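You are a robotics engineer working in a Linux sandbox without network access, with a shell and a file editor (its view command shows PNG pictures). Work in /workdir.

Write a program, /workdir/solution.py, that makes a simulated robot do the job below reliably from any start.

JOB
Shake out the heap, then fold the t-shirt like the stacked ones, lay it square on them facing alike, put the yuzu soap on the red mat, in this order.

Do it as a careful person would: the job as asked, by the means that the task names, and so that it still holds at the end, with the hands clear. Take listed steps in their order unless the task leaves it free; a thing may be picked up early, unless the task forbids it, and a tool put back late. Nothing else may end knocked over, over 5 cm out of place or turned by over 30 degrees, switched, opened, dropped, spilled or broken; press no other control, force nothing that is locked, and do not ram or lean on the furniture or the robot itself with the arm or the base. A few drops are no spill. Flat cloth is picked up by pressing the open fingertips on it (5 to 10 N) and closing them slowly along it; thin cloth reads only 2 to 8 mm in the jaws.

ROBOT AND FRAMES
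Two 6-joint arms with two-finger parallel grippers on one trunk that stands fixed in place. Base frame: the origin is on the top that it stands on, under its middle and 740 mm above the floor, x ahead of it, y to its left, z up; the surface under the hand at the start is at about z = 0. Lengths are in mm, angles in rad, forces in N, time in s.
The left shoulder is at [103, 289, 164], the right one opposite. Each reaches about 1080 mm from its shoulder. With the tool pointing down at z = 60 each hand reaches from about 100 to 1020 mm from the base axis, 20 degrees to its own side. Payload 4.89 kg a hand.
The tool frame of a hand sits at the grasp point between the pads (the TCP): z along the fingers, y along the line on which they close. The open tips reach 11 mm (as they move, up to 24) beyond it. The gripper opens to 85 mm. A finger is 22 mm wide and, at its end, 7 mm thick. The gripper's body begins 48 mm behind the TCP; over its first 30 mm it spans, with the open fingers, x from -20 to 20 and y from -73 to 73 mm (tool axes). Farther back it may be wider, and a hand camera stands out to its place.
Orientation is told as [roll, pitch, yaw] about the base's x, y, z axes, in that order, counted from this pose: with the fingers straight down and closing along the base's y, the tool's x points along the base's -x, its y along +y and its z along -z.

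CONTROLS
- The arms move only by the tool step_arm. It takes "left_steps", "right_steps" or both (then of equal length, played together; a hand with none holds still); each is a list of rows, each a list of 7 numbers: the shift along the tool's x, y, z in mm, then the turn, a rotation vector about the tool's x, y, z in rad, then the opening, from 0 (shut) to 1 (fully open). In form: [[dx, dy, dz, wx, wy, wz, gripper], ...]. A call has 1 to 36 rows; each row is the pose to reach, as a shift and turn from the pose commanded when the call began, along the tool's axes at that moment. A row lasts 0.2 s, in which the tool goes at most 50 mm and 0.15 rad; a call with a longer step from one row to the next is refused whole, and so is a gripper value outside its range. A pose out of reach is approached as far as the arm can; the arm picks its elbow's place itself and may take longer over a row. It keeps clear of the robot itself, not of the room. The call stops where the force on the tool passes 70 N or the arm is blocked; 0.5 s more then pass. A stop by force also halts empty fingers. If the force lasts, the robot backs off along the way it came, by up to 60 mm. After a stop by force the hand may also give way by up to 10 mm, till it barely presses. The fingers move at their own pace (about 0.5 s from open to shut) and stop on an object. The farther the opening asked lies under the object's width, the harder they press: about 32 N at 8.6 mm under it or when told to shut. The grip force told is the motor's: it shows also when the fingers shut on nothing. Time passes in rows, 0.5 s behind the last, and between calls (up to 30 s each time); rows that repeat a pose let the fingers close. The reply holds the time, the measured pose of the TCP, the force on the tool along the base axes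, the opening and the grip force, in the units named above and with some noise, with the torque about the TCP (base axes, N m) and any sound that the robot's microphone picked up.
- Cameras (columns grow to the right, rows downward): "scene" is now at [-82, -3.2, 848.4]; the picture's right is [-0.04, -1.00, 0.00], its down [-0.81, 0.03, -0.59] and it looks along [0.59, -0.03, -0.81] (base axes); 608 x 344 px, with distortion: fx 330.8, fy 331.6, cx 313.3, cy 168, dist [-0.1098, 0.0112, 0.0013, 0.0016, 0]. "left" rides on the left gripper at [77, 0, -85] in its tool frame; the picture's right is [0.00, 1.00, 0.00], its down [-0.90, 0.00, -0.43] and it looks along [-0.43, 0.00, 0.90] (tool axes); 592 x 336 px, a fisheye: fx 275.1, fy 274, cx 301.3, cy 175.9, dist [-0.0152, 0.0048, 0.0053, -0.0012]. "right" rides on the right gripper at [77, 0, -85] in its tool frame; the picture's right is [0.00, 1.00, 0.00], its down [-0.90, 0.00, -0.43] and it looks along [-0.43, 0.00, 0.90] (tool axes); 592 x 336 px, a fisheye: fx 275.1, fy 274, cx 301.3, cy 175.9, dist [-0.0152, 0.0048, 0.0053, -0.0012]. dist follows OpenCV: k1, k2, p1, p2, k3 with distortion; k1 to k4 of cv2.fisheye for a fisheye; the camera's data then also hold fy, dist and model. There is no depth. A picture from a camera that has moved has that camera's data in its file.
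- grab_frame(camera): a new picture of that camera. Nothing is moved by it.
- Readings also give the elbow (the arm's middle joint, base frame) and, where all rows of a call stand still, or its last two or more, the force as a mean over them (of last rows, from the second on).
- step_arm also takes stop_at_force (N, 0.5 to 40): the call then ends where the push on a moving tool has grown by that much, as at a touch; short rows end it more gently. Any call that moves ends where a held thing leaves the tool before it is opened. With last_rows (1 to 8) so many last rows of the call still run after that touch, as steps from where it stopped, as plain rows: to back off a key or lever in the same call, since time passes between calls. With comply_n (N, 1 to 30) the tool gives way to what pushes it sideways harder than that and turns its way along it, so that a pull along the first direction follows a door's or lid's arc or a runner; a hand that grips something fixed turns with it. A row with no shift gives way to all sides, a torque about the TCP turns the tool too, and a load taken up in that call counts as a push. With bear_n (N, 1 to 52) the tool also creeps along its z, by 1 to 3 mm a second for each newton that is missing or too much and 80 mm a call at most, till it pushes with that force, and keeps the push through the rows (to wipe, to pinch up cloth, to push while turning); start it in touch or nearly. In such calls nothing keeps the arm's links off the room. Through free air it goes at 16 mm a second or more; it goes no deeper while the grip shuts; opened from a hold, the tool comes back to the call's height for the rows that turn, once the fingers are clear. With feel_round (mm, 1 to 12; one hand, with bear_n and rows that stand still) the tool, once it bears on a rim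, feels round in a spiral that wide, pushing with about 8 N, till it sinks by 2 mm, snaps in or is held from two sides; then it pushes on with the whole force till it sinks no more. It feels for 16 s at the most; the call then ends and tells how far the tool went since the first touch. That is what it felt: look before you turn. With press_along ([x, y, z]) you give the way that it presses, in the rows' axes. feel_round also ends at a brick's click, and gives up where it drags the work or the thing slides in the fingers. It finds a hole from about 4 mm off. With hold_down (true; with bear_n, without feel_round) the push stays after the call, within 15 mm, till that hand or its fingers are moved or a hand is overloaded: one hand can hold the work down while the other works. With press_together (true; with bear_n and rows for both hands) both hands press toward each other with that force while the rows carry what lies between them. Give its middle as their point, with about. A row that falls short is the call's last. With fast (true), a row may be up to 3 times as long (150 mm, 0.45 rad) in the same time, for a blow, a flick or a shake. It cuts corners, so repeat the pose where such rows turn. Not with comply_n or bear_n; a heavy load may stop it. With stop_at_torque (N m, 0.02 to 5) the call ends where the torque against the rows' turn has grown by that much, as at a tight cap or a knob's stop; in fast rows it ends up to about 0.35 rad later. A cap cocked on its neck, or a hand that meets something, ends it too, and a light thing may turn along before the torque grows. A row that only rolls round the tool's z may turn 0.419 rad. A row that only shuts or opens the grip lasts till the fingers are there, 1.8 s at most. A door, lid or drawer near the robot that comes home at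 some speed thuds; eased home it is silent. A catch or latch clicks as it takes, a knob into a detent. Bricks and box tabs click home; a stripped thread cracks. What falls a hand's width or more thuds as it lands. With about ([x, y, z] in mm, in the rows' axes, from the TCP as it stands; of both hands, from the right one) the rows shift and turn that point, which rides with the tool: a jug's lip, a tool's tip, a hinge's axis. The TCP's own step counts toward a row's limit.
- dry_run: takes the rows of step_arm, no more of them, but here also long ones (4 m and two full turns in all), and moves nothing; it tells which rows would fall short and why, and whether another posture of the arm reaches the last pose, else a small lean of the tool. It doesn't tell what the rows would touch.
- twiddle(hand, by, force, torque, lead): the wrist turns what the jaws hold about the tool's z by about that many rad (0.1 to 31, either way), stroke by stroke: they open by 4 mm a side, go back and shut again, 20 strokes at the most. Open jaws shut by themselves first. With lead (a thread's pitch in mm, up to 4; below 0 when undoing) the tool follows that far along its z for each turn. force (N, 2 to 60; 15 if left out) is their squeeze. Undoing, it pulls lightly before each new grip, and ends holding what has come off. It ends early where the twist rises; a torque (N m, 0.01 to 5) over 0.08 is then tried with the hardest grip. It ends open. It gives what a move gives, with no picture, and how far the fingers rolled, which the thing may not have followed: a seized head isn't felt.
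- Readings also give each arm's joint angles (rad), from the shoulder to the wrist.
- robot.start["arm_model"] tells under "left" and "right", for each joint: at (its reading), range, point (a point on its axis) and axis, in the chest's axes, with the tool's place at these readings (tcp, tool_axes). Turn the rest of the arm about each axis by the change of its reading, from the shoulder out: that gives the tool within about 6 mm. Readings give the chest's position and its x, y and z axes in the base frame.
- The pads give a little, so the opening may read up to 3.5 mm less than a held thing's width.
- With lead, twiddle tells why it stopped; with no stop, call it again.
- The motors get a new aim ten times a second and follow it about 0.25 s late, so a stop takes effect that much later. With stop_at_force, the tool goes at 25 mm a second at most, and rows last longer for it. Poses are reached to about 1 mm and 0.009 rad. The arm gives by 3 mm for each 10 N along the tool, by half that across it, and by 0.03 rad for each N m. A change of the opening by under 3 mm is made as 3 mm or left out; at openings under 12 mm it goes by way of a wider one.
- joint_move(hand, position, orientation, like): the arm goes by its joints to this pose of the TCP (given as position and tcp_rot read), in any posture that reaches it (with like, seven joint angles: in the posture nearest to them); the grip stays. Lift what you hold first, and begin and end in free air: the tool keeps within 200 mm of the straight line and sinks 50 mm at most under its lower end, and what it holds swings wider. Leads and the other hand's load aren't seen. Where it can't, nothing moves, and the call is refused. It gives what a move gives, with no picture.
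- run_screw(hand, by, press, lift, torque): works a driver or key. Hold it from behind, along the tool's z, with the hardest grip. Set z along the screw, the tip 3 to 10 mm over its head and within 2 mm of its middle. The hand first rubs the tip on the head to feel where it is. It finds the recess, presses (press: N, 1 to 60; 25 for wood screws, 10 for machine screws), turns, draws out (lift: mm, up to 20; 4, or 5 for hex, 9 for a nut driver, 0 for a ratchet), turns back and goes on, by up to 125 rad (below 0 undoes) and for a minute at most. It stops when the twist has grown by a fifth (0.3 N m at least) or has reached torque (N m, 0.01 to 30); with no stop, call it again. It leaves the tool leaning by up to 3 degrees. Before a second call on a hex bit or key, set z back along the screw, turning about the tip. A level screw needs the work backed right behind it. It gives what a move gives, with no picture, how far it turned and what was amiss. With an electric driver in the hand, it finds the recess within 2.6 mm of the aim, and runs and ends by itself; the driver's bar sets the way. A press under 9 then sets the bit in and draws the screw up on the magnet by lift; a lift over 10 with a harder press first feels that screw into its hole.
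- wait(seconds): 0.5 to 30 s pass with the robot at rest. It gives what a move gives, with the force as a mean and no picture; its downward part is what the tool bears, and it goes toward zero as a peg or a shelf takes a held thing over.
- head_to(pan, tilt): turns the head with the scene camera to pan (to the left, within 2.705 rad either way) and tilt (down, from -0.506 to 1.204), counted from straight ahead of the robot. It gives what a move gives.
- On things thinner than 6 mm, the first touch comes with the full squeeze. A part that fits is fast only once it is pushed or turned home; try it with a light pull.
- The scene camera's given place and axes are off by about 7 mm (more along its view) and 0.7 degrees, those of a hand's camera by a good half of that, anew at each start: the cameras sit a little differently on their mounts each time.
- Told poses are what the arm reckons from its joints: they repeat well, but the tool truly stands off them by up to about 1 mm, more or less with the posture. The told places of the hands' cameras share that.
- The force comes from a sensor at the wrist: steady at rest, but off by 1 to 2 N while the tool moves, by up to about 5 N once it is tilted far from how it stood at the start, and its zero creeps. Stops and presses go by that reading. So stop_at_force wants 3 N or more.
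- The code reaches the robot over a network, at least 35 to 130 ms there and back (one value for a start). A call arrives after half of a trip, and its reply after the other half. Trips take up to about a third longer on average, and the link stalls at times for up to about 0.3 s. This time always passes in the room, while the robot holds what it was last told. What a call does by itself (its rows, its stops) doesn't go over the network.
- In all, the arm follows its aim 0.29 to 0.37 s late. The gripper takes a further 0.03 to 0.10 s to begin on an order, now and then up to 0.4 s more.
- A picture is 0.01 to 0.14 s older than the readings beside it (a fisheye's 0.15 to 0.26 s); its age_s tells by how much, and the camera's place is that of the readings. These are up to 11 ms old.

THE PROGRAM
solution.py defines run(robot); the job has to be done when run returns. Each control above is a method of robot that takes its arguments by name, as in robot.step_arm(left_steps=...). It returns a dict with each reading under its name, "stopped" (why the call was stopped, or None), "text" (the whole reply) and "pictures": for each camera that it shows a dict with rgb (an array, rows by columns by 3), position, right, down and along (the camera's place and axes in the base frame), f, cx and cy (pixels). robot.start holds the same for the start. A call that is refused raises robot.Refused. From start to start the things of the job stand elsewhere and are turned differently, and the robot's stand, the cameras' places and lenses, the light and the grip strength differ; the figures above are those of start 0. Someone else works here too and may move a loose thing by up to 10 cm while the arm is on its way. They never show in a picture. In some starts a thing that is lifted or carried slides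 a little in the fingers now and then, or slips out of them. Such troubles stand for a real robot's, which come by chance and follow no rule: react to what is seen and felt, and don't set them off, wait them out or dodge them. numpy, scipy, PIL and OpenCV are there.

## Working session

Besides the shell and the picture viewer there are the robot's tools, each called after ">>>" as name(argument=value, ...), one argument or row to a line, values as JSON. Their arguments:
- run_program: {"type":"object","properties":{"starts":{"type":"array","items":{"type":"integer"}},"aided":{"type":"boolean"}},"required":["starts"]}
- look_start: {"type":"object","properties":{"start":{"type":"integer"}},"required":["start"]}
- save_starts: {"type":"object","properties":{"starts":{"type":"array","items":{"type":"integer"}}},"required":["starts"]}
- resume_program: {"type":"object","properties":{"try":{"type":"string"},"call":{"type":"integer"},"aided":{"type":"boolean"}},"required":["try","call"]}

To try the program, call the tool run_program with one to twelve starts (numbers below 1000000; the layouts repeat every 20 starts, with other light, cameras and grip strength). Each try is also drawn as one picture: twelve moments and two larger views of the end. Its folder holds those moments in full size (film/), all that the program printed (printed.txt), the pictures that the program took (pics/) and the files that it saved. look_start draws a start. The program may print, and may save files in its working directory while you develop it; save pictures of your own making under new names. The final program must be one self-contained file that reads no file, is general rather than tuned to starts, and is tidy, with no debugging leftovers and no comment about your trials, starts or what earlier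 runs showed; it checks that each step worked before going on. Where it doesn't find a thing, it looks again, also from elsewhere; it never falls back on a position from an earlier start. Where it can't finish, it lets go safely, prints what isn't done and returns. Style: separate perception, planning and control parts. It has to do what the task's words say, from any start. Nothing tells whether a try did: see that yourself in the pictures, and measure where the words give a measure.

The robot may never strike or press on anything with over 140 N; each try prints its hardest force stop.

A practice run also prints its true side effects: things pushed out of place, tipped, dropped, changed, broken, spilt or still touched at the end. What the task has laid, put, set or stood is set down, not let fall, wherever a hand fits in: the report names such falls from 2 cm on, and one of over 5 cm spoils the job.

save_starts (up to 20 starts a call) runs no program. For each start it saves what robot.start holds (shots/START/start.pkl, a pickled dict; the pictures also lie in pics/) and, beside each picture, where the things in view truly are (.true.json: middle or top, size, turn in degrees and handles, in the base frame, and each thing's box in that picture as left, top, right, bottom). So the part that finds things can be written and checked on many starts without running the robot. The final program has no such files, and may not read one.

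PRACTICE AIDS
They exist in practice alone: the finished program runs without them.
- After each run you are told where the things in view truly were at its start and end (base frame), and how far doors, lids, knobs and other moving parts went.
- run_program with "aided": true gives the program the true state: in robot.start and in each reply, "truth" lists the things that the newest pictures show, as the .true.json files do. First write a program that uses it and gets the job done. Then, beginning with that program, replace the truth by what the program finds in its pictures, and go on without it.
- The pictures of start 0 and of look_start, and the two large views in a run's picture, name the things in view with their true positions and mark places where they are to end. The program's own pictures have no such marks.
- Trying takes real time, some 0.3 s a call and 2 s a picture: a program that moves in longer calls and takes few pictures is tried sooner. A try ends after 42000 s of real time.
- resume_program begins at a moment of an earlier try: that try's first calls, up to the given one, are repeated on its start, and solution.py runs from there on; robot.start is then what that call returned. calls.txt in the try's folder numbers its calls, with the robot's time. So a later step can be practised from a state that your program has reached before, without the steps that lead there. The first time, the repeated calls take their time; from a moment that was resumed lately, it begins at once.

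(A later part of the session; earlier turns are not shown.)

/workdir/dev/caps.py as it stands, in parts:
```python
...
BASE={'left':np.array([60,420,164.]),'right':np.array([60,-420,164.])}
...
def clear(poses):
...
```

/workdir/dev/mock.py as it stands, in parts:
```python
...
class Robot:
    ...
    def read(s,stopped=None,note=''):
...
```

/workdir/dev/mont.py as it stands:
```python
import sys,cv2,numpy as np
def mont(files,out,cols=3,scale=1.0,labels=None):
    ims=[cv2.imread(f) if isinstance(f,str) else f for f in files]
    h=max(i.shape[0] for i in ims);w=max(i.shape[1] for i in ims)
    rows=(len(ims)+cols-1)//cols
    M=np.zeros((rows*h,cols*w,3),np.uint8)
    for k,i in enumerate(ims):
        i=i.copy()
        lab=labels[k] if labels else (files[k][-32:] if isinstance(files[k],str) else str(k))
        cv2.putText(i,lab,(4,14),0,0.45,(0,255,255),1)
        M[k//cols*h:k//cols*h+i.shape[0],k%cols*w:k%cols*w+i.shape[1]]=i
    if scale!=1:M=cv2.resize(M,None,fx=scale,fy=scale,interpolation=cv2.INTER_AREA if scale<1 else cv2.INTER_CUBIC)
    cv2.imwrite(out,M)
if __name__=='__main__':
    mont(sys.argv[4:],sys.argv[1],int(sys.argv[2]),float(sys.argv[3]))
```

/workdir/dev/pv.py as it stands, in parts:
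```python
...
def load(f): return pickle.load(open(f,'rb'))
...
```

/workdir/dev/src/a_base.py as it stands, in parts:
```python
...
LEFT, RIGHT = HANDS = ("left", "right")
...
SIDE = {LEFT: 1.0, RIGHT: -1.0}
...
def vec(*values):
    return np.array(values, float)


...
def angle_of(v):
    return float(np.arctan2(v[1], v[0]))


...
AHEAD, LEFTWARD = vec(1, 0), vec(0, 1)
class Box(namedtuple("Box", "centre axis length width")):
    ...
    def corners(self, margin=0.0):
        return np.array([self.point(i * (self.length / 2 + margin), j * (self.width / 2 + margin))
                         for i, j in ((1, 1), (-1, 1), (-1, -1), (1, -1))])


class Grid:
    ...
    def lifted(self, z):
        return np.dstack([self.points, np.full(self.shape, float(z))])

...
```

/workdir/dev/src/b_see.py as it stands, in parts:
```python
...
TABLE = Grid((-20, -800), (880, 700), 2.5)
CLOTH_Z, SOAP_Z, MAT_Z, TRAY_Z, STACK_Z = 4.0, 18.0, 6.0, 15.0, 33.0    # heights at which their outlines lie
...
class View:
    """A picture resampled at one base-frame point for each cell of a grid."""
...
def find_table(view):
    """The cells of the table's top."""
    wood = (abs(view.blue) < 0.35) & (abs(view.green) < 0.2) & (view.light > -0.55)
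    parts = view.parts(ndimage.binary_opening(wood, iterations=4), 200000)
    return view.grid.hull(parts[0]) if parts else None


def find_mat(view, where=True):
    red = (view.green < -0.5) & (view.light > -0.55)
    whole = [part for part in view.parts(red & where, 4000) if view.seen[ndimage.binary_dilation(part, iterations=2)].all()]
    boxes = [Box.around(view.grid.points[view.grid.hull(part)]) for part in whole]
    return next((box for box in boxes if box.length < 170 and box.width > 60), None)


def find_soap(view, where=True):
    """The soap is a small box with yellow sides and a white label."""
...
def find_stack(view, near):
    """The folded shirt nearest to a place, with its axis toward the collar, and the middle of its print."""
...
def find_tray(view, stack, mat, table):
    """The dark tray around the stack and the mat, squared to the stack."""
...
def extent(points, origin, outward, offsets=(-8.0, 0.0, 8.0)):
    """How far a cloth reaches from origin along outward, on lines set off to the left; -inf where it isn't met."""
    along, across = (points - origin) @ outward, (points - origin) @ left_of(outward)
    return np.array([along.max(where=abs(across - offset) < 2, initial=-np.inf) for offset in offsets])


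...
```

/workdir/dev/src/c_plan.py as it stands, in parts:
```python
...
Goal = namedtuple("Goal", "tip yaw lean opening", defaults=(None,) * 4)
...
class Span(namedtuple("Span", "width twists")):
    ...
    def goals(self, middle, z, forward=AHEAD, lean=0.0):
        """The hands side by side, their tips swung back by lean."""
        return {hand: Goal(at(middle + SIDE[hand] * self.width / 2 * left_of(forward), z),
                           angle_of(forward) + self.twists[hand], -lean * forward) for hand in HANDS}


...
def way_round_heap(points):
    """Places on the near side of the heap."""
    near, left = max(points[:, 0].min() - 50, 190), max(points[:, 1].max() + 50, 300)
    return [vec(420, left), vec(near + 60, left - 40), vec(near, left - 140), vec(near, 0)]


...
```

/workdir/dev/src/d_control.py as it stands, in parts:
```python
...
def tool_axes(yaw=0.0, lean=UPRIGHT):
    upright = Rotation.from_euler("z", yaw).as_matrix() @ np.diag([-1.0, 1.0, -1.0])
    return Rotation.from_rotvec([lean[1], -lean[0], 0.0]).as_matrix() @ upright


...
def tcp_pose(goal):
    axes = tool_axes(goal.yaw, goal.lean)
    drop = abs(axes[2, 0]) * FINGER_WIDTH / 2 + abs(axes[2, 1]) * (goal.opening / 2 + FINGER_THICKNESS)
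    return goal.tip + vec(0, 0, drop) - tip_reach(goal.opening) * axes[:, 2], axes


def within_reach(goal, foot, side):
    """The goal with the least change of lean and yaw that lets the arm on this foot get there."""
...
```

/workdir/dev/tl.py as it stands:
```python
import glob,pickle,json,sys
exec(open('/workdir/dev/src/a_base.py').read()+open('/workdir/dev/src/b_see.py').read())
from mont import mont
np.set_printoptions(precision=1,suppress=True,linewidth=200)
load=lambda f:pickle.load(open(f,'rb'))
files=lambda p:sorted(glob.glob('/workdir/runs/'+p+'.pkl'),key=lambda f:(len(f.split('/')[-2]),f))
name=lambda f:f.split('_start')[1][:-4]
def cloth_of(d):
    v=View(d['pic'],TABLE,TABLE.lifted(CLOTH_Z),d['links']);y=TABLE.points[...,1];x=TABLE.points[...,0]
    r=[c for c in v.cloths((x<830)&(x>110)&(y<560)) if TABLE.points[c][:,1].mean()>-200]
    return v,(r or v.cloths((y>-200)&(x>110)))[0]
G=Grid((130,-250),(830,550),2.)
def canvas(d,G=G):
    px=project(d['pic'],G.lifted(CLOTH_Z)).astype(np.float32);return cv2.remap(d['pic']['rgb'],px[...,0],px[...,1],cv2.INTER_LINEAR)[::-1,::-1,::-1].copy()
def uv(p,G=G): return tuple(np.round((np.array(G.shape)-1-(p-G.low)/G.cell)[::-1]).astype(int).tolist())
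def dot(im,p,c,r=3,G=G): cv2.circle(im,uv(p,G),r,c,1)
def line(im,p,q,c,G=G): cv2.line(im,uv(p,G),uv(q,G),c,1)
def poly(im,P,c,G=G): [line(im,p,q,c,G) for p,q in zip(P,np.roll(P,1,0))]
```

View /workdir/dev/a.png

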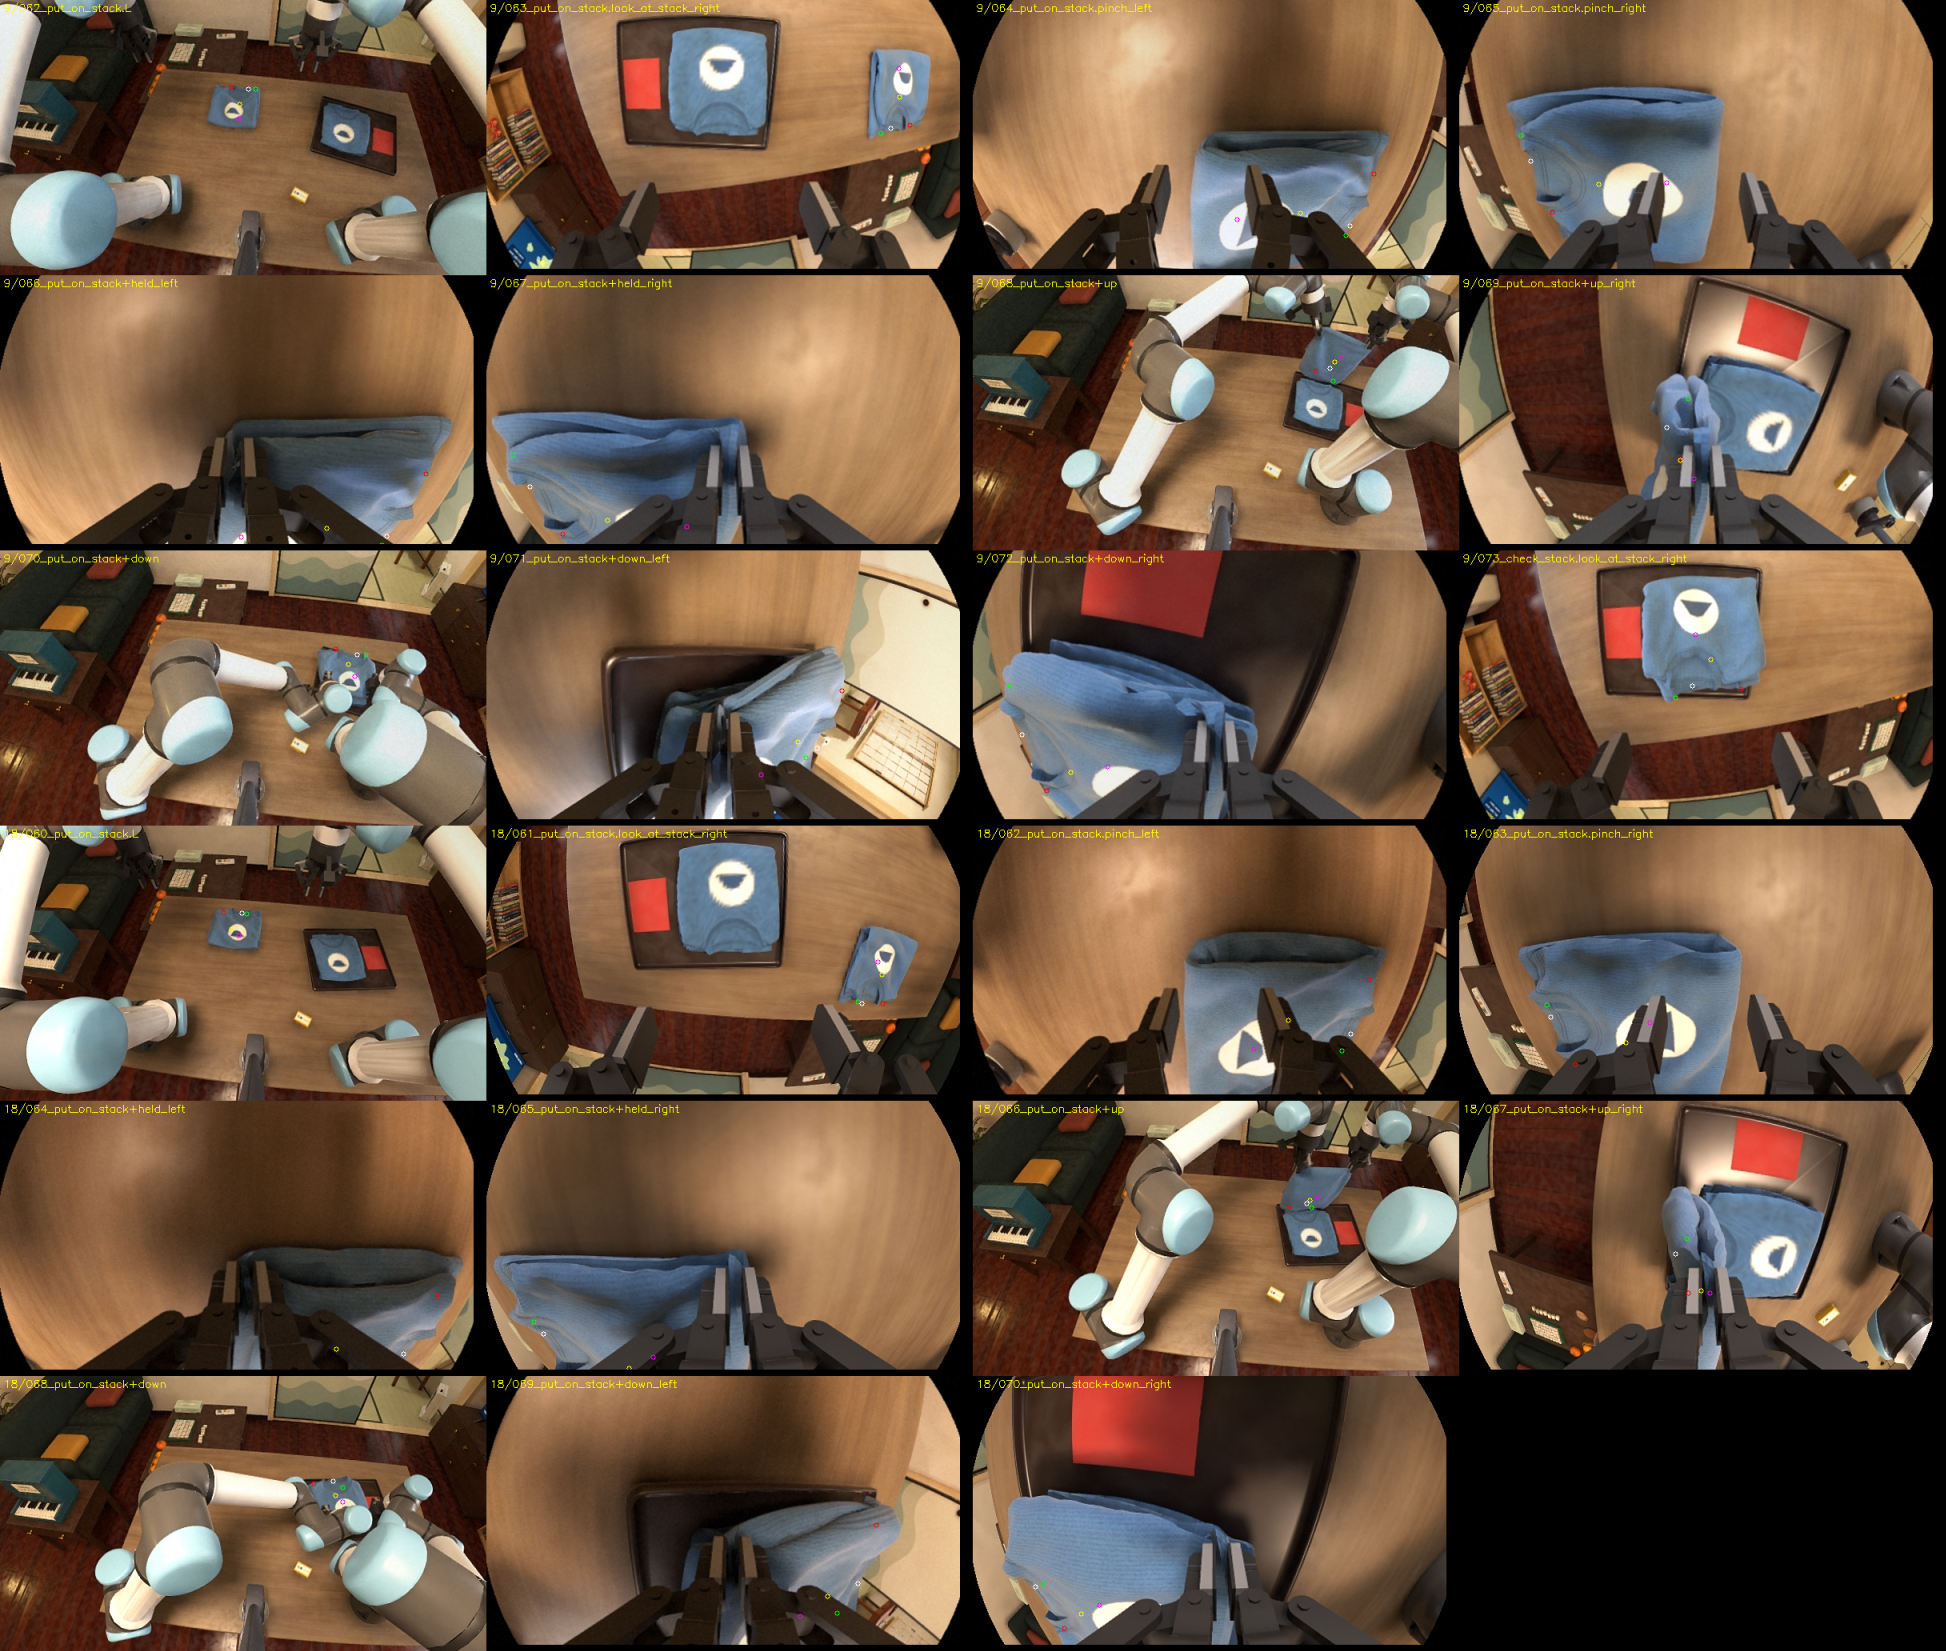

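```bash
cd /workdir/dev; grep -B3 -A3 "FAILED" ../runs/007_start19/log.txt | cut -c1-420; grep -B3 -A1 "FAILED" ../runs/007_start{11,15,18}/log.txt | cut -c20-420; cat ../runs/007_start14/printed.txt | head
```

```text
  t=16.3 real=35 park_soap.move_soap.take_soap l:[576. 350.  20.] F[ 1. -0.  0.] w75.2 r:[ 400. -130.  423.] F[ 0. -0. -0.] w30.0 
  t=18.0 real=38 park_soap.move_soap.take_soap l:[575. 350.  28.] F[-0. -0. -1.] w38.0 r:[ 400. -130.  423.] F[0. 0. 0.] w30.0 
  t=25.0 real=104 park_soap.move_soap l:[ 182. -143.   47.] F[ 0. -0.  1.] w32.4 r:[ 400. -130.  423.] F[ 0. -0. -0.] w30.0 stopped in row 30 (left hand): the held thing left the tool; the commanded pose is now the measured one
FAILED park_soap.move_soap stopped in row 30 (left hand): the held thing left the tool; the commanded pose is now the measured one
  t=26.4 real=107 park_soap.move_soap l:[ 182. -142.  117.] F[ 1. -0. -0.] w65.2 r:[ 400. -130.  423.] F[ 0.  0. -0.] w30.0 
  t=29.5 real=113 park_soap.move_soap.search_soap l:[ 182. -142.  274.] F[ 0. -0. -0.] w74.4 r:[ 400. -130.  423.] F[0. 0. 0.] w30.0 
PIC d008_park_soap.move_soap.search_soap_left
--
PIC d055_fold_in_half.fold+down_left
PIC d056_fold_in_half.fold+down_right
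  t=193.8 real=2701 fold_in_half.fold l:[238. 215.  44.] F[ 1. -0.  0.] w30.4 r:[194.  28.  50.] F[1. 1. 1.] w30.0  right hand out of reach, approached as far as the arm can: row 2 (row 2: the arm would meet the robot's body; short by 3.0 mm and 0.0 rad)
FAILED fold_in_half.fold a hand did not get where it was sent
  t=196.0 real=2736 put_down l:[237. 216. 143.] F[ 0. -0. -1.] w30.4 r:[194.  28. 143.] F[0. 0. 0.] w30.0 
  t=198.3 real=2740 put_down l:[378. 611. 303.] F[ 0. -0. -0.] w40.4 r:[ 380. -329.  302.] F[0. 0. 0.] w39.2 
  t=199.7 real=2743 shake_out.look_at_shirt l:[398. 340. 424.] F[ 0.  0. -0.] w30.4 r:[ 399. -129.  423.] F[1. 0. 0.] w30.0 
--
= roomy_place [660. 140.]
  t=271.5 real=4610 spread_by_sleeves.lay l:[627. 382.  36.] F[-1. -1. -0.] w4.0 r:[724. -99.  36.] F[-0.  0. -1.] w2.8 
  t=273.8 real=4646 spread_by_sleeves.lay l:[646. 386. 145.] F[ 1. -0.  0.] w30.4 r:[744. -95. 144.] F[0. 0. 0.] w30.0 
FAILED  the shirt did not come right
  t=274.8 real=4648 withdraw l:[646. 387. 278.] F[ 1.  0. -0.] w60.4 r:[743. -95. 278.] F[-0.  0.  0.] w60.4 
PIC d068_+end_scene 0.75 [[304.0, 286.0, 2.0], [341.0, -63.0, 11.0], [714.0, -94.0, 12.0], [595.0, 385.0, 30.0]] [590.0, 130.0, 6.0]
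TRUTH {'blue t-shirt': {'name': 'blue t-shirt', 'centre': [553.0, 135.0, 7.0], 'corners': [[628.0, 385.0, 15.0], [304.0, 286.0, 2.0], [341.0, -63.0, 11.0], [719.0, -100.0, 13.0]], 'top_z': 46.0, 'own_corners': [[304.0, 286.0, 2.0], [341.0, -63.0, 11.0], [714.0, -94.0, 12.0], [595.0, 385.0, 30.0]], 'lies_open': 0.75, 'neck': [590.0, 130.0, 6.0]}, 'yuzu soap': {'name': 'yuzu soap', 'centre': [163.0, -165.0, 12.0], 'siz
/log.txt-PIC d043_fold_sides.fold+down_left
/log.txt-PIC d044_fold_sides.fold+down_right
/log.txt-  t=164.8 real=2448 fold_sides.fold l:[648.  94.  49.] F[ 0.  0. -1.] w29.9 r:[288. 168.  48.] F[ 1.  1. -0.] w29.7  right hand out of reach, approached as far as the arm can: row 3 (row 3: the arm would meet the other arm; short by 7.0 mm and 0.0 rad)
/log.txt:FAILED fold_sides.fold a hand did not get where it was sent
/log.txt-  t=166.9 real=2456 put_down l:[648.  94. 143.] F[ 0.  1. -1.] w29.9 r:[288. 169. 143.] F[-0.  1. -0.] w29.7 

/log.txt-= roomy_place [640. 140.]
/log.txt-  t=279.1 real=4994 shake_out.spread_across.lay l:[655. 341.  36.] F[-1.  2.  1.] w3.9 r:[656. -58.  38.] F[0. 3. 0.] w3.2 
/log.txt-  t=282.2 real=5044 shake_out.spread_across.lay l:[674. 341. 144.] F[ 1.  1. -1.] w30.4 r:[676. -59. 145.] F[-0.  1. -0.] w29.9 
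/log.txt:FAILED  the shirt did not come right
/log.txt-  t=283.3 real=5047 withdraw l:[674. 341. 278.] F[ 0.  0. -0.] w60.5 r:[676. -58. 280.] F[-0.  0. -1.] w60.0 

/log.txt-PIC d043_fold_sides.fold+down_left
/log.txt-PIC d044_fold_sides.fold+down_right
/log.txt-  t=170.6 real=2540 fold_sides.fold l:[669.  93.  49.] F[-0. -2. -3.] w29.6 r:[287. 155.  49.] F[-1.  2. -2.] w30.0  right hand out of reach, approached as far as the arm can: row 3 (row 3: the arm would meet the other arm; short by 3.0 mm and 0.0 rad)
/log.txt:FAILED fold_sides.fold a hand did not get where it was sent
/log.txt-  t=172.7 real=2554 put_down l:[668.  92. 144.] F[0. 0. 0.] w29.6 r:[288. 156. 143.] F[-0.  0. -0.] w30.3 

/log.txt-PIC d064_spread_by_hem.lay+down_left
/log.txt-PIC d065_spread_by_hem.lay+down_right
/log.txt-  t=278.5 real=4652 spread_by_hem.lay l:[691. 274. 146.] F[ 1. -0. -0.] w30.0 r:[691. -56. 145.] F[-1.  1. -1.] w29.6 
/log.txt:FAILED  the shirt did not come right
/log.txt-  t=279.6 real=4654 withdraw l:[690. 274. 280.] F[0. 0. 0.] w59.9 r:[691. -56. 279.] F[-0.  1. -1.] w59.6 

/log.txt-PIC d069_put_on_stack+down_left
/log.txt-PIC d070_put_on_stack+down_right
/log.txt-  t=274.7 real=4833 put_on_stack l:[ 304. -242.   91.] F[1. 0. 1.] w29.9 r:[ 334. -443.   90.] F[ 0. -0.  0.] w29.5  left hand out of reach, approached as far as the arm can: row 4 (row 4: the arm would meet the other arm; short by 7.0 mm and 0.0 rad)
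/log.txt:FAILED put_on_stack a hand did not get where it was sent
/log.txt-  t=276.4 real=4843 put_down l:[ 304. -242.  143.] F[-0. -0. -0.] w29.9 r:[ 334. -443.  144.] F[-0.  1. -1.] w29.5 
/log.txt-  t=279.8 real=4849 put_down l:[381. 609. 302.] F[-0. -1.  0.] w38.9 r:[ 380. -330.  302.] F[-0.  0. -0.] w38.9 
/log.txt:FAILED  the shirt did not come right
/log.txt-  t=281.4 real=4852 withdraw l:[381. 610. 298.] F[-0. -1.  1.] w60.1 r:[ 380. -330.  298.] F[-0.  0.  0.] w59.8 
Not done: shake out, fold and stack the t-shirt; check; put the soap on the mat. Reason: the shirt did not come right.
```

```bash
cd /workdir/dev; head -c 1500 ../runs/007_start14/calls.txt; cat caps.py; cat > t.py <<'P'
from tl import *
exec(open('src/c_plan.py').read()+open('src/d_control.py').read())
import caps,kin
d=load(files('007_start14/d002*')[0]);v,c=cloth_of(d);P=TABLE.points[c];print(P.min(0),P.max(0),way_round_heap(P));print({k:(t.get('centre'),t.get('size')) for k,t in d['truth'].items()})
print(d['links'][0][1])
P
python3 t.py; set -f; python3 pv.py a.png 3 1 '007_start14/d00[1-8]*' '007_start14/d01[01]*'
```

```text
1 1.4 s step_arm
2 2.7 s head_to
3 2.8 s grab_frame
4 4.1 s step_arm
5 4.2 s grab_frame
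6 4.2 s grab_frame
7 6.2 s step_arm
8 6.3 s grab_frame
9 8.8 s step_arm
10 8.8 s grab_frame
11 10.2 s step_arm
12 10.3 s grab_frame
13 11.2 s step_arm
14 13.3 s step_arm
15 14.4 s step_arm
16 17.7 s step_arm
17 19.2 s step_arm
18 20.8 s step_arm
19 20.9 s grab_frame
20 22.7 s step_arm
21 22.7 s grab_frame
22 24.0 s step_arm
23 24.1 s grab_frame
24 25.0 s step_arm
25 27.1 s step_arm
26 28.2 s step_arm
27 32.1 s step_arm
28 33.9 s step_arm
29 35.5 s step_arm
30 38.6 s step_arm
31 38.7 s grab_frame
32 40.8 s step_arm
33 40.8 s grab_frame
34 42.8 s step_arm
35 44.2 s step_arm
36 44.3 s grab_frame
37 45.8 s step_arm
38 48.2 s step_arm
39 52.7 s step_arm
40 57.2 s step_arm
41 57.2 s grab_frame
42 58.7 s step_arm
43 60.2 s step_arm
44 60.2 s grab_frame
45 61.5 s step_arm
46 64.0 s step_arm
47 71.1 s step_arm
48 71.1 s grab_frame
49 72.5 s step_arm
50 73.9 s step_arm
51 74.0 s grab_frame
52 75.3 s step_arm
53 77.8 s step_arm
54 79.8 s step_arm
55 83.1 s step_arm
56 85.0 s step_arm
57 85.0 s grab_frame
58 89.9 s step_arm
59 93.1 s step_arm
60 94.8 s step_arm
61 94.8 s grab_frame
62 97.2 s step_arm
63 98.8 s step_arm
64 98.8 s grab_frame
65 98.9 s grab_frame
66 100.6 s step_arm
67 103.1 s step_arm
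68 105.7 s step_arm
69 107.7 s step_arm
70 109.6 s step_arm
71 109.6 s grab_frame
72 115.1 s step_arm
73 118.3 s step_arm
74 120.0 s step_arm
75 120.0 s grab_frame
76 122.6 s step_arm
77 124.1 s step_arm
7import numpy as np
from kin import *
BASE={'left':np.array([60,420,164.]),'right':np.array([60,-420,164.])}
def aik(h,P,R):
    """analytic link points (elbow up, standard posture) -> capsules or None"""
    B=BASE[h];w=P-242*R[:,2];d=w-B;r=np.hypot(*d[:2]);s=1 if h=='left' else -1
    if r<135:return None
    a=np.arctan2(d[1],d[0])+s*np.arcsin(127/r);f=np.array([np.cos(a),np.sin(a),0]);l=s*np.array([np.sin(a),-np.cos(a),0])
    k=np.cross(R[:,2],l)*-s
    k=np.cross(l,R[:,2]);k/=np.linalg.norm(k)+1e-9
    if (k@f if abs(R[2,2])>.3 else k[2])<0:k=-k
    w2=w-100*k;w1=w2-127*l;e=w1-B;D=np.linalg.norm(e)
    if D>812 or D<125:return None
    x=(425**2-392**2+D*D)/(2*D);u=e/D;n=np.array([0,0,1.])*(u@f)-f*u[2]
    el=B+u*x+n*np.sqrt(425**2-x*x)
    cam=P+77*R[:,0]-85*R[:,2]
    return dict(D=D,caps=[(B-[0,0,164],B+[0,0,20],66),(B,B+150*l,62),(B+138*l,el+138*l,50),(el+150*l,el,60),(el,w1,42),(w1-15*l,w2,42),(w2-15*k,w,42),(w-15*R[:,2],P-90*R[:,2],42),(P-70*R[:,2]+45*R[:,1],P-70*R[:,2]-45*R[:,1],25),(cam,cam-15*R[:,2],25),(P-60*R[:,2],P,15)])
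def segd(a,b,c,d):
    t=np.linspace(0,1,9)[:,None];p=a+t*(b-a);v=d-c;s=np.clip((p-c)@v/(v@v),0,1)[:,None]
    return np.linalg.norm(p-c-s*v,axis=1).min()
MAST=(np.array([0,0,0.]),np.array([-40,0,850.]),25)
def clear(poses):
    A={h:aik(h,*poses[h]) for h in poses}
    if any(a is None for a in A.values()):return -200
    m=min(min(800-a['D'],a['D']-135) for a in A.values())
    for a in A.values():
        for c in a['caps'][2:]: m=min(m,segd(c[0],c[1],*MAST[:2])-c[2]-MAST[2])
        for c in a['caps'][6:]:
            for d in a['caps'][:3]: m=min(m,segd(c[0],c[1],d[0],d[1])-c[2]-d[2])
    if len(A)==2:
        for c in A['left']['caps']:
            for d in A['right']['caps']:
                m=min(m,segd(d[0],d[1],c[0],c[1])-c[2]-d[2] if np.linalg.norm(d[1]-d[0])<np.linalg.norm(c[1]-c[0]) else segd(c[0],c[1],d[0],d[1])-c[2]-d[2])
    return m
[322.5 -20. ] [577.5 190. ] [array([420., 300.]), array([332.5, 260. ]), array([272.5, 160. ]), array([272.5,   0. ])]
{'blue t-shirt': ([446.0, 82.0, 35.0], None), 'yuzu soap': ([564.0, 404.0, 12.0], [58.0, 38.0, 24.0]), 'red mat': (None, [90.0, 120.0])}
[ 60. 420. 164.]
```

View /workdir/dev/a.png

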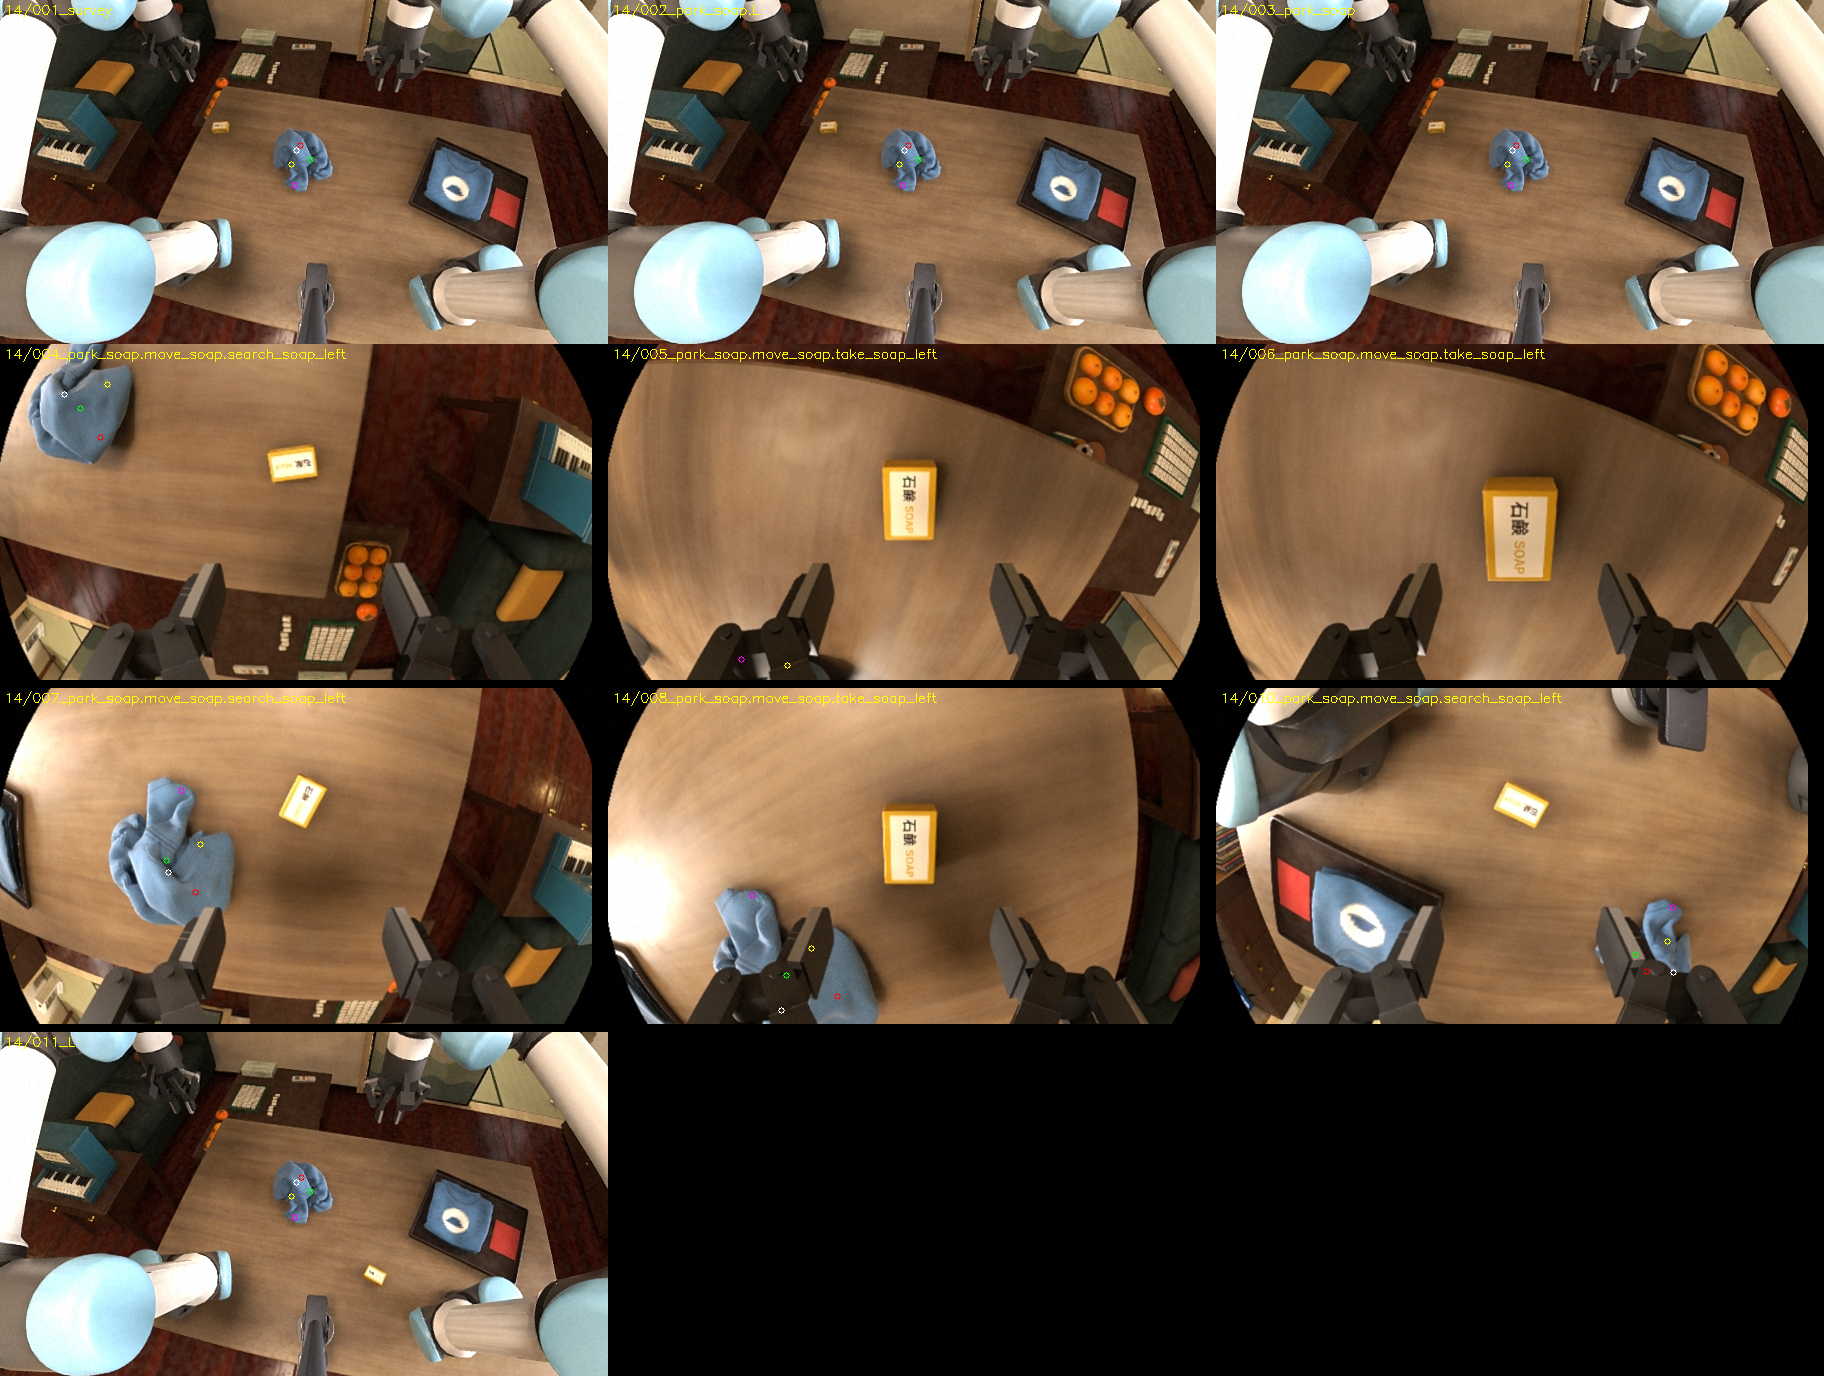

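```bash
cd /workdir/dev; cat > t.py <<'P'
from tl import *
exec(open('src/c_plan.py').read()+open('src/d_control.py').read())
for f in files('00[57]_*/d001*'):
    d=load(f);T=d['truth']
    V=lambda z:View(d['pic'],TABLE,TABLE.lifted(z),d.get('links',[]))
    tb=find_table(V(0));m=find_mat(V(MAT_Z),tb);s=find_soap(V(SOAP_Z),tb);st,em=find_stack(V(STACK_Z),m.centre);tr=find_tray(V(TRAY_Z),st,m,tb)
    em=np.array(T['red mat']['top'][:2])-m.centre;es=np.array(T['yuzu soap']['centre'][:2])-s.centre if s else em*np.nan
    print(name(f)[:8],em,es,es-em,'tray',(tr.corners()[:2]+em).round().tolist(),'stack',st.centre+em,round(np.degrees(angle_of(st.axis))),'far',round(extent(TABLE.points[tb],vec(0,100),AHEAD)[1]+em[0]))
P
python3 t.py; grep -h -A1 "= side_pinches\|= roomy_place" ../runs/007_*/log.txt | grep "^=" | cut -c1-200 | grep -B1 side_p; grep "PIC.*put_on_stack.look_at_shirt" ../runs/007_*/log.txt | cut -c12-300;  grep "PIC.*fold_in_half.look_at_shirt" ../runs/007_*/log.txt | cut -c12-300; grep -h "^idx" ../runs/007_start9/log.txt
```

```text
= roomy_place [655. 110.]
= side_pinches {l:([311.06 305.52] [-0.03  1.  ] [-1.   -0.03] 27.00) r:([664.05 255.53] [-0.03  1.  ] [1.   0.03] 27.00)}
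= side_pinches {l:([666.31 -30.52] [ 0.03 -1.  ] [1.   0.03] 27.00) r:([291.02 -95.53] [ 0.03 -1.  ] [-1.   -0.03] 27.00)}
--
= roomy_place [645. 110.]
= side_pinches {l:([283.54 318.02] [-0.02  1.  ] [-1.   -0.02] 27.00) r:([624.18 268.18] [-0.02  1.  ] [1.   0.02] 27.00)}
= side_pinches {l:([634.01  -8.01] [ 0.02 -1.  ] [1.   0.02] 27.00) r:([283.56 -92.88] [ 0.02 -1.  ] [-1.   -0.02] 27.00)}
--
= roomy_place [655. 110.]
= side_pinches {l:([275.99 303.02] [-0.03  1.  ] [-1.   -0.03] 27.00) r:([654.06 270.29] [-0.03  1.  ] [1.   0.03] 27.00)}
= side_pinches {l:([658.77 -18.03] [ 0.03 -1.  ] [1.   0.03] 27.00) r:([ 308.45 -108.28] [ 0.03 -1.  ] [-1.   -0.03] 27.00)}
--
= roomy_place [655. 110.]
= side_pinches {l:([308.49 320.74] [-0.03  1.  ] [-1.   -0.03] 27.00) r:([669.05 263.03] [-0.03  1.  ] [1.   0.03] 27.00)}
= side_pinches {l:([674.01 -28.02] [ 0.03 -1.  ] [1.   0.03] 27.00) r:([ 310.94 -105.31] [ 0.03 -1.  ] [-1.   -0.03] 27.00)}
--
= roomy_place [655. 110.]
= side_pinches {l:([288.6  300.52] [-0.04  1.  ] [-1.   -0.04] 27.00) r:([671.55 263.35] [-0.04  1.  ] [1.   0.04] 27.00)}
= side_pinches {l:([681.91 -30.19] [ 0.04 -1.  ] [1.   0.04] 27.00) r:([ 318.21 -115.24] [ 0.04 -1.  ] [-1.   -0.04] 27.00)}
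--
= roomy_place [655. 110.]
= side_pinches {l:([325.95 345.53] [0.03 1.  ] [-1.    0.03] 27.00) r:([681.51 253.02] [0.03 1.  ] [ 1.   -0.03] 27.00)}
= side_pinches {l:([676.55 -27.84] [-0.03 -1.  ] [ 1.   -0.03] 27.00) r:([ 318.49 -103.21] [-0.03 -1.  ] [-1.    0.03] 27.00)}
--
= roomy_place [655. 110.]
= side_pinches {l:([293.54 310.54] [0.04 1.  ] [-1.    0.04] 27.00) r:([676.51 255.52] [0.04 1.  ] [ 1.   -0.04] 27.00)}
= side_pinches {l:([671.26 -40.53] [-0.04 -1.  ] [ 1.   -0.04] 27.00) r:([ 300.99 -115.52] [-0.04 -1.  ] [-1.    0.04] 27.00)}
--
= roomy_place [655. 110.]
= side_pinches {l:([296.18 333.22] [-0.03  1.  ] [-1.   -0.03] 27.00) r:([654.24 278.04] [-0.03  1.  ] [1.   0.03] 27.00)}
= side_pinches {l:([661.76  -7.81] [ 0.03 -1.  ] [1.   0.03] 27.00) r:([328.52 -70.53] [ 0.03 -1.  ] [-1.   -0.03] 27.00)}
_start10/log.txt:PIC d058_put_on_stack.look_at_shirt_scene 0.3 [[219.0, 174.0, 14.0], [224.0, 71.0, 13.0], [279.0, 121.0, 13.0], [328.0, 109.0, 8.0]] [204.0, 101.0, 2.0]
_start17/log.txt:PIC d058_put_on_stack.look_at_shirt_scene 0.31 [[672.0, 171.0, 5.0], [668.0, 67.0, 14.0], [548.0, 126.0, 5.0], [516.0, 98.0, 14.0]] [665.0, 132.0, 7.0]
_start18/log.txt:PIC d060_put_on_stack.look_at_shirt_scene 0.31 [[677.0, 201.0, 11.0], [672.0, 87.0, 15.0], [539.0, 110.0, 11.0], [579.0, 149.0, 5.0]] [681.0, 112.0, 8.0]
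_start9/log.txt:PIC d062_put_on_stack.look_at_shirt_scene 0.3 [[673.0, 169.0, 7.0], [676.0, 47.0, 6.0], [493.0, 108.0, 4.0], [576.0, 113.0, 5.0]] [665.0, 79.0, 13.0]
_start10/log.txt:PIC d050_fold_in_half.look_at_shirt_scene 0.58 [[678.0, 186.0, 9.0], [662.0, 79.0, 7.0], [273.0, 117.0, 15.0], [323.0, 109.0, 9.0]] [200.0, 99.0, 2.0]
_start12/log.txt:PIC d055_fold_in_half.look_at_shirt_scene 0.59 [[677.0, 183.0, 10.0], [672.0, 69.0, 16.0], [295.0, 134.0, 20.0], [274.0, 146.0, 9.0]] [201.0, 108.0, 3.0]
_start17/log.txt:PIC d050_fold_in_half.look_at_shirt_scene 0.59 [[675.0, 173.0, 11.0], [671.0, 68.0, 15.0], [286.0, 114.0, 21.0], [305.0, 76.0, 12.0]] [199.0, 105.0, 2.0]
_start18/log.txt:PIC d050_fold_in_half.look_at_shirt_scene 0.59 [[681.0, 196.0, 12.0], [676.0, 81.0, 15.0], [302.0, 165.0, 23.0], [315.0, 112.0, 11.0]] [205.0, 127.0, 2.0]
_start19/log.txt:PIC d049_fold_in_half.look_at_shirt_scene 0.61 [[665.0, 137.0, 15.0], [674.0, 19.0, 15.0], [313.0, 130.0, 13.0], [277.0, 133.0, 24.0]] [200.0, 111.0, 3.0]
_start9/log.txt:PIC d052_fold_in_half.look_at_shirt_scene 0.55 [[672.0, 169.0, 7.0], [675.0, 44.0, 17.0], [318.0, 108.0, 27.0], [289.0, 100.0, 11.0]] [200.0, 104.0, 3.0]
idx 9 {'VARIANT': 2, 'TIME_LIMIT': 270, 'LEAVING_RISE': 4, 'LAYING_LEAN': 0.7}Traceback (most recent call last):
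  File "/workdir/dev/t.py", line 6, in <module>
    tb=find_table(V(0));m=find_mat(V(MAT_Z),tb);s=find_soap(V(SOAP_Z),tb);st,em=find_stack(V(STACK_Z),m.centre);tr=find_tray(V(TRAY_Z),st,m,tb)
                          ~~~~~~~~^^^^^^^^^^^^^
  File "<string>", line 221, in find_mat
TypeError: unsupported operand type(s) for &: 'bool' and 'NoneType'
```

```bash
cd /workdir/dev; sed -i "s/tb=find_table(V(0));m=/tb=find_table(V(0))\n    if tb is None: print('no table',name(f));continue\n    m=/" t.py; python3 t.py
```

```text
no table 0/d001_soap_left
no table 1/d001_soap_left
no table 2/d001_soap_left
no table 3/d001_soap_left
no table 4/d001_soap_left
no table 5/d001_soap_left
no table 6/d001_soap_left
no table 7/d001_soap_left
no table 8/d001_soap_left
no table 9/d001_soap_left
8/d001_s [-14.7 -18.8] [-21.7 -16.9] [-7.  2.] tray [[556.0, -183.0], [278.0, -317.0]] stack [ 460.9 -368. ] 26 far 745
9/d001_s [ -1.1 -24.1] [  1.5 -24.2] [ 2.6 -0.1] tray [[639.0, -293.0], [349.0, -231.0]] stack [ 462.1 -381.4] -12 far 774
no table 10/d001_soap_left
no table 11/d001_soap_left
10/d001_ [-6.1  8. ] [-3.9  8.1] [2.2 0.2] tray [[667.0, -226.0], [369.0, -201.0]] stack [ 504.2 -339. ] -5 far 791
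11/d001_ [  8.2 -13. ] [14.7 -6. ] [6.4 7. ] tray [[613.0, -169.0], [319.0, -178.0]] stack [ 464.8 -297.2] 2 far 733
12/d001_ [  3.3 -14.2] [ 3.4 -6.6] [0.1 7.6] tray [[607.0, -137.0], [319.0, -230.0]] stack [ 493.2 -303.5] 18 far 803
13/d001_ [ 14.8 -17.2] [  8.5 -13.3] [-6.2  4. ] tray [[610.0, -145.0], [315.0, -145.0]] stack [ 457.2 -269.8] 0 far 747
14/d001_ [  3. -11.] [ 4.4 -9.7] [1.4 1.3] tray [[571.0, -407.0], [303.0, -285.0]] stack [ 381.5 -455.3] -24 far 760
15/d001_ [-14.   10.8] [-5.  6.] [ 9.  -4.8] tray [[656.0, -197.0], [356.0, -197.0]] stack [ 503.5 -329.2] 0 far 796
16/d001_ [  3.4 -11.6] [ 5.5 -5.2] [2.1 6.3] tray [[562.0, -188.0], [275.0, -297.0]] stack [ 451.8 -360.6] 21 far 771
17/d001_ [-20.1  11.1] [-3.9  3.5] [16.2 -7.6] tray [[569.0, -128.0], [277.0, -238.0]] stack [ 457.9 -305.8] 21 far 762
18/d001_ [-8.  -2.7] [-12.3   0.5] [-4.2  3.2] tray [[583.0, -190.0], [286.0, -220.0]] stack [ 439.8 -327.7] 6 far 774
19/d001_ [-10.5  15.6] [-9.8  2.8] [  0.7 -12.8] tray [[555.0, -173.0], [273.0, -304.0]] stack [ 456.8 -359.9] 25 far 795
```

```bash
cd /workdir/dev; grep -h "^idx" ../runs/007_start{11,15,19,18,12,17,10}/log.txt; cat > t.py <<'P'
from tl import *
exec(open('src/c_plan.py').read()+open('src/d_control.py').read())
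import caps
def cl(goals): return caps.clear({h:tcp_pose(within_reach(g,caps.BASE[h],SIDE[h])) for h,g in goals.items()})
for lean in (.7,.45):
  print(lean,caps.clear({LEFT:(vec(648,94,49),tool_axes(0,vec(0,-lean))),RIGHT:(vec(288,168,48),tool_axes(0,vec(0,-lean)))}),caps.clear({LEFT:(vec(669,93,49),tool_axes(0,vec(0,-lean))),RIGHT:(vec(287,155,49),tool_axes(0,vec(0,-lean)))}))
for c in (40,80,115,150):
  for x in (280,320):
    print(c,x,'2nd',[[round(cl({LEFT:Goal(vec(x+370,c-65+go,z),0.,vec(0,-l),30.),RIGHT:Goal(vec(x,c+20+go,z),0.,vec(0,-l),30.)})) for l in (.45,.3,.15,0)] for go,z in((0,15),(45,29),(35,125))],
     '1st',[round(cl({RIGHT:Goal(vec(x+370,c+65-45,29),0.,vec(0,l),30.),LEFT:Goal(vec(x,c-20-45,29),0.,vec(0,l),30.)})) for l in (.45,.3)],
     'pinch2',round(cl({LEFT:Goal(vec(x+370,c-170,3),0.,vec(0,.2),30.),RIGHT:Goal(vec(x,c-250,3),0.,vec(0,.2),30.)})),
     'half',[round(cl({LEFT:Goal(vec(x-80,c+88,3),-1.57,vec(l,0),30.),RIGHT:Goal(vec(x-80,c-88,3),1.57,vec(l,0),30.)})) for l in (0,.15,.3)])
P
python3 t.py
```

```text
idx 11 {'VARIANT': 0, 'TIME_LIMIT': 270, 'LEAVING_RISE': 4, 'LAYING_LEAN': 0.7}
idx 15 {'VARIANT': 2, 'TIME_LIMIT': 270, 'LEAVING_RISE': 4, 'LAYING_LEAN': 0.7}
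idx 19 {'VARIANT': 1, 'TIME_LIMIT': 270, 'LEAVING_RISE': 4, 'LAYING_LEAN': 0.7}
idx 18 {'VARIANT': 2, 'TIME_LIMIT': 270, 'LEAVING_RISE': 14, 'LAYING_LEAN': 0.45}
idx 12 {'VARIANT': 2, 'TIME_LIMIT': 270, 'LEAVING_RISE': 14, 'LAYING_LEAN': 0.45}
idx 17 {'VARIANT': 0, 'TIME_LIMIT': 270, 'LEAVING_RISE': 4, 'LAYING_LEAN': 0.7}
idx 10 {'VARIANT': 1, 'TIME_LIMIT': 270, 'LEAVING_RISE': 14, 'LAYING_LEAN': 0.45}
0.7 1.4265604446007814 -2.203993921634975
0.45 31.876223046507945 30.261493995390197
40 280 2nd [[62, 72, 86, 102], [46, 58, 70, 85], [37, 44, 53, 57]] 1st [68, 79] pinch2 36 half [89, 70, 55]
40 320 2nd [[70, 76, 84, 87], [51, 66, 73, 83], [37, 44, 41, 44]] 1st [71, 78] pinch2 28 half [92, 85, 65]
80 280 2nd [[51, 62, 74, 90], [29, 49, 59, 73], [23, 39, 46, 55]] 1st [79, 90] pinch2 58 half [55, 33, 20]
80 320 2nd [[55, 70, 77, 88], [35, 55, 67, 76], [24, 40, 43, 43]] 1st [77, 76] pinch2 55 half [75, 49, 27]
115 280 2nd [[36, 55, 64, 79], [14, 35, 52, 63], [10, 28, 40, 49]] 1st [88, 91] pinch2 81 half [33, 33, 33]
115 320 2nd [[42, 61, 71, 81], [21, 42, 61, 70], [12, 30, 44, 45]] 1st [76, 73] pinch2 78 half [49, 26, 26]
150 280 2nd [[20, 42, 57, 68], [0, 21, 42, 55], [-3, 16, 33, 43]] 1st [90, 90] pinch2 106 half [37, 37, 33]
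150 320 2nd [[28, 49, 67, 75], [10, 29, 50, 65], [1, 18, 35, 46]] 1st [72, 72] pinch2 101 half [33, 33, 33]
```

```bash
cd /workdir/dev; set -f; python3 pv.py a.png 6 0.8 plan:140:-200:740:420:1.5 '007_*/*fold_sides.look*' '007_*/*fold_in_half.look*' '007_*/*put_on_stack.look_at_shirt*'
```

```text
(no output)
```

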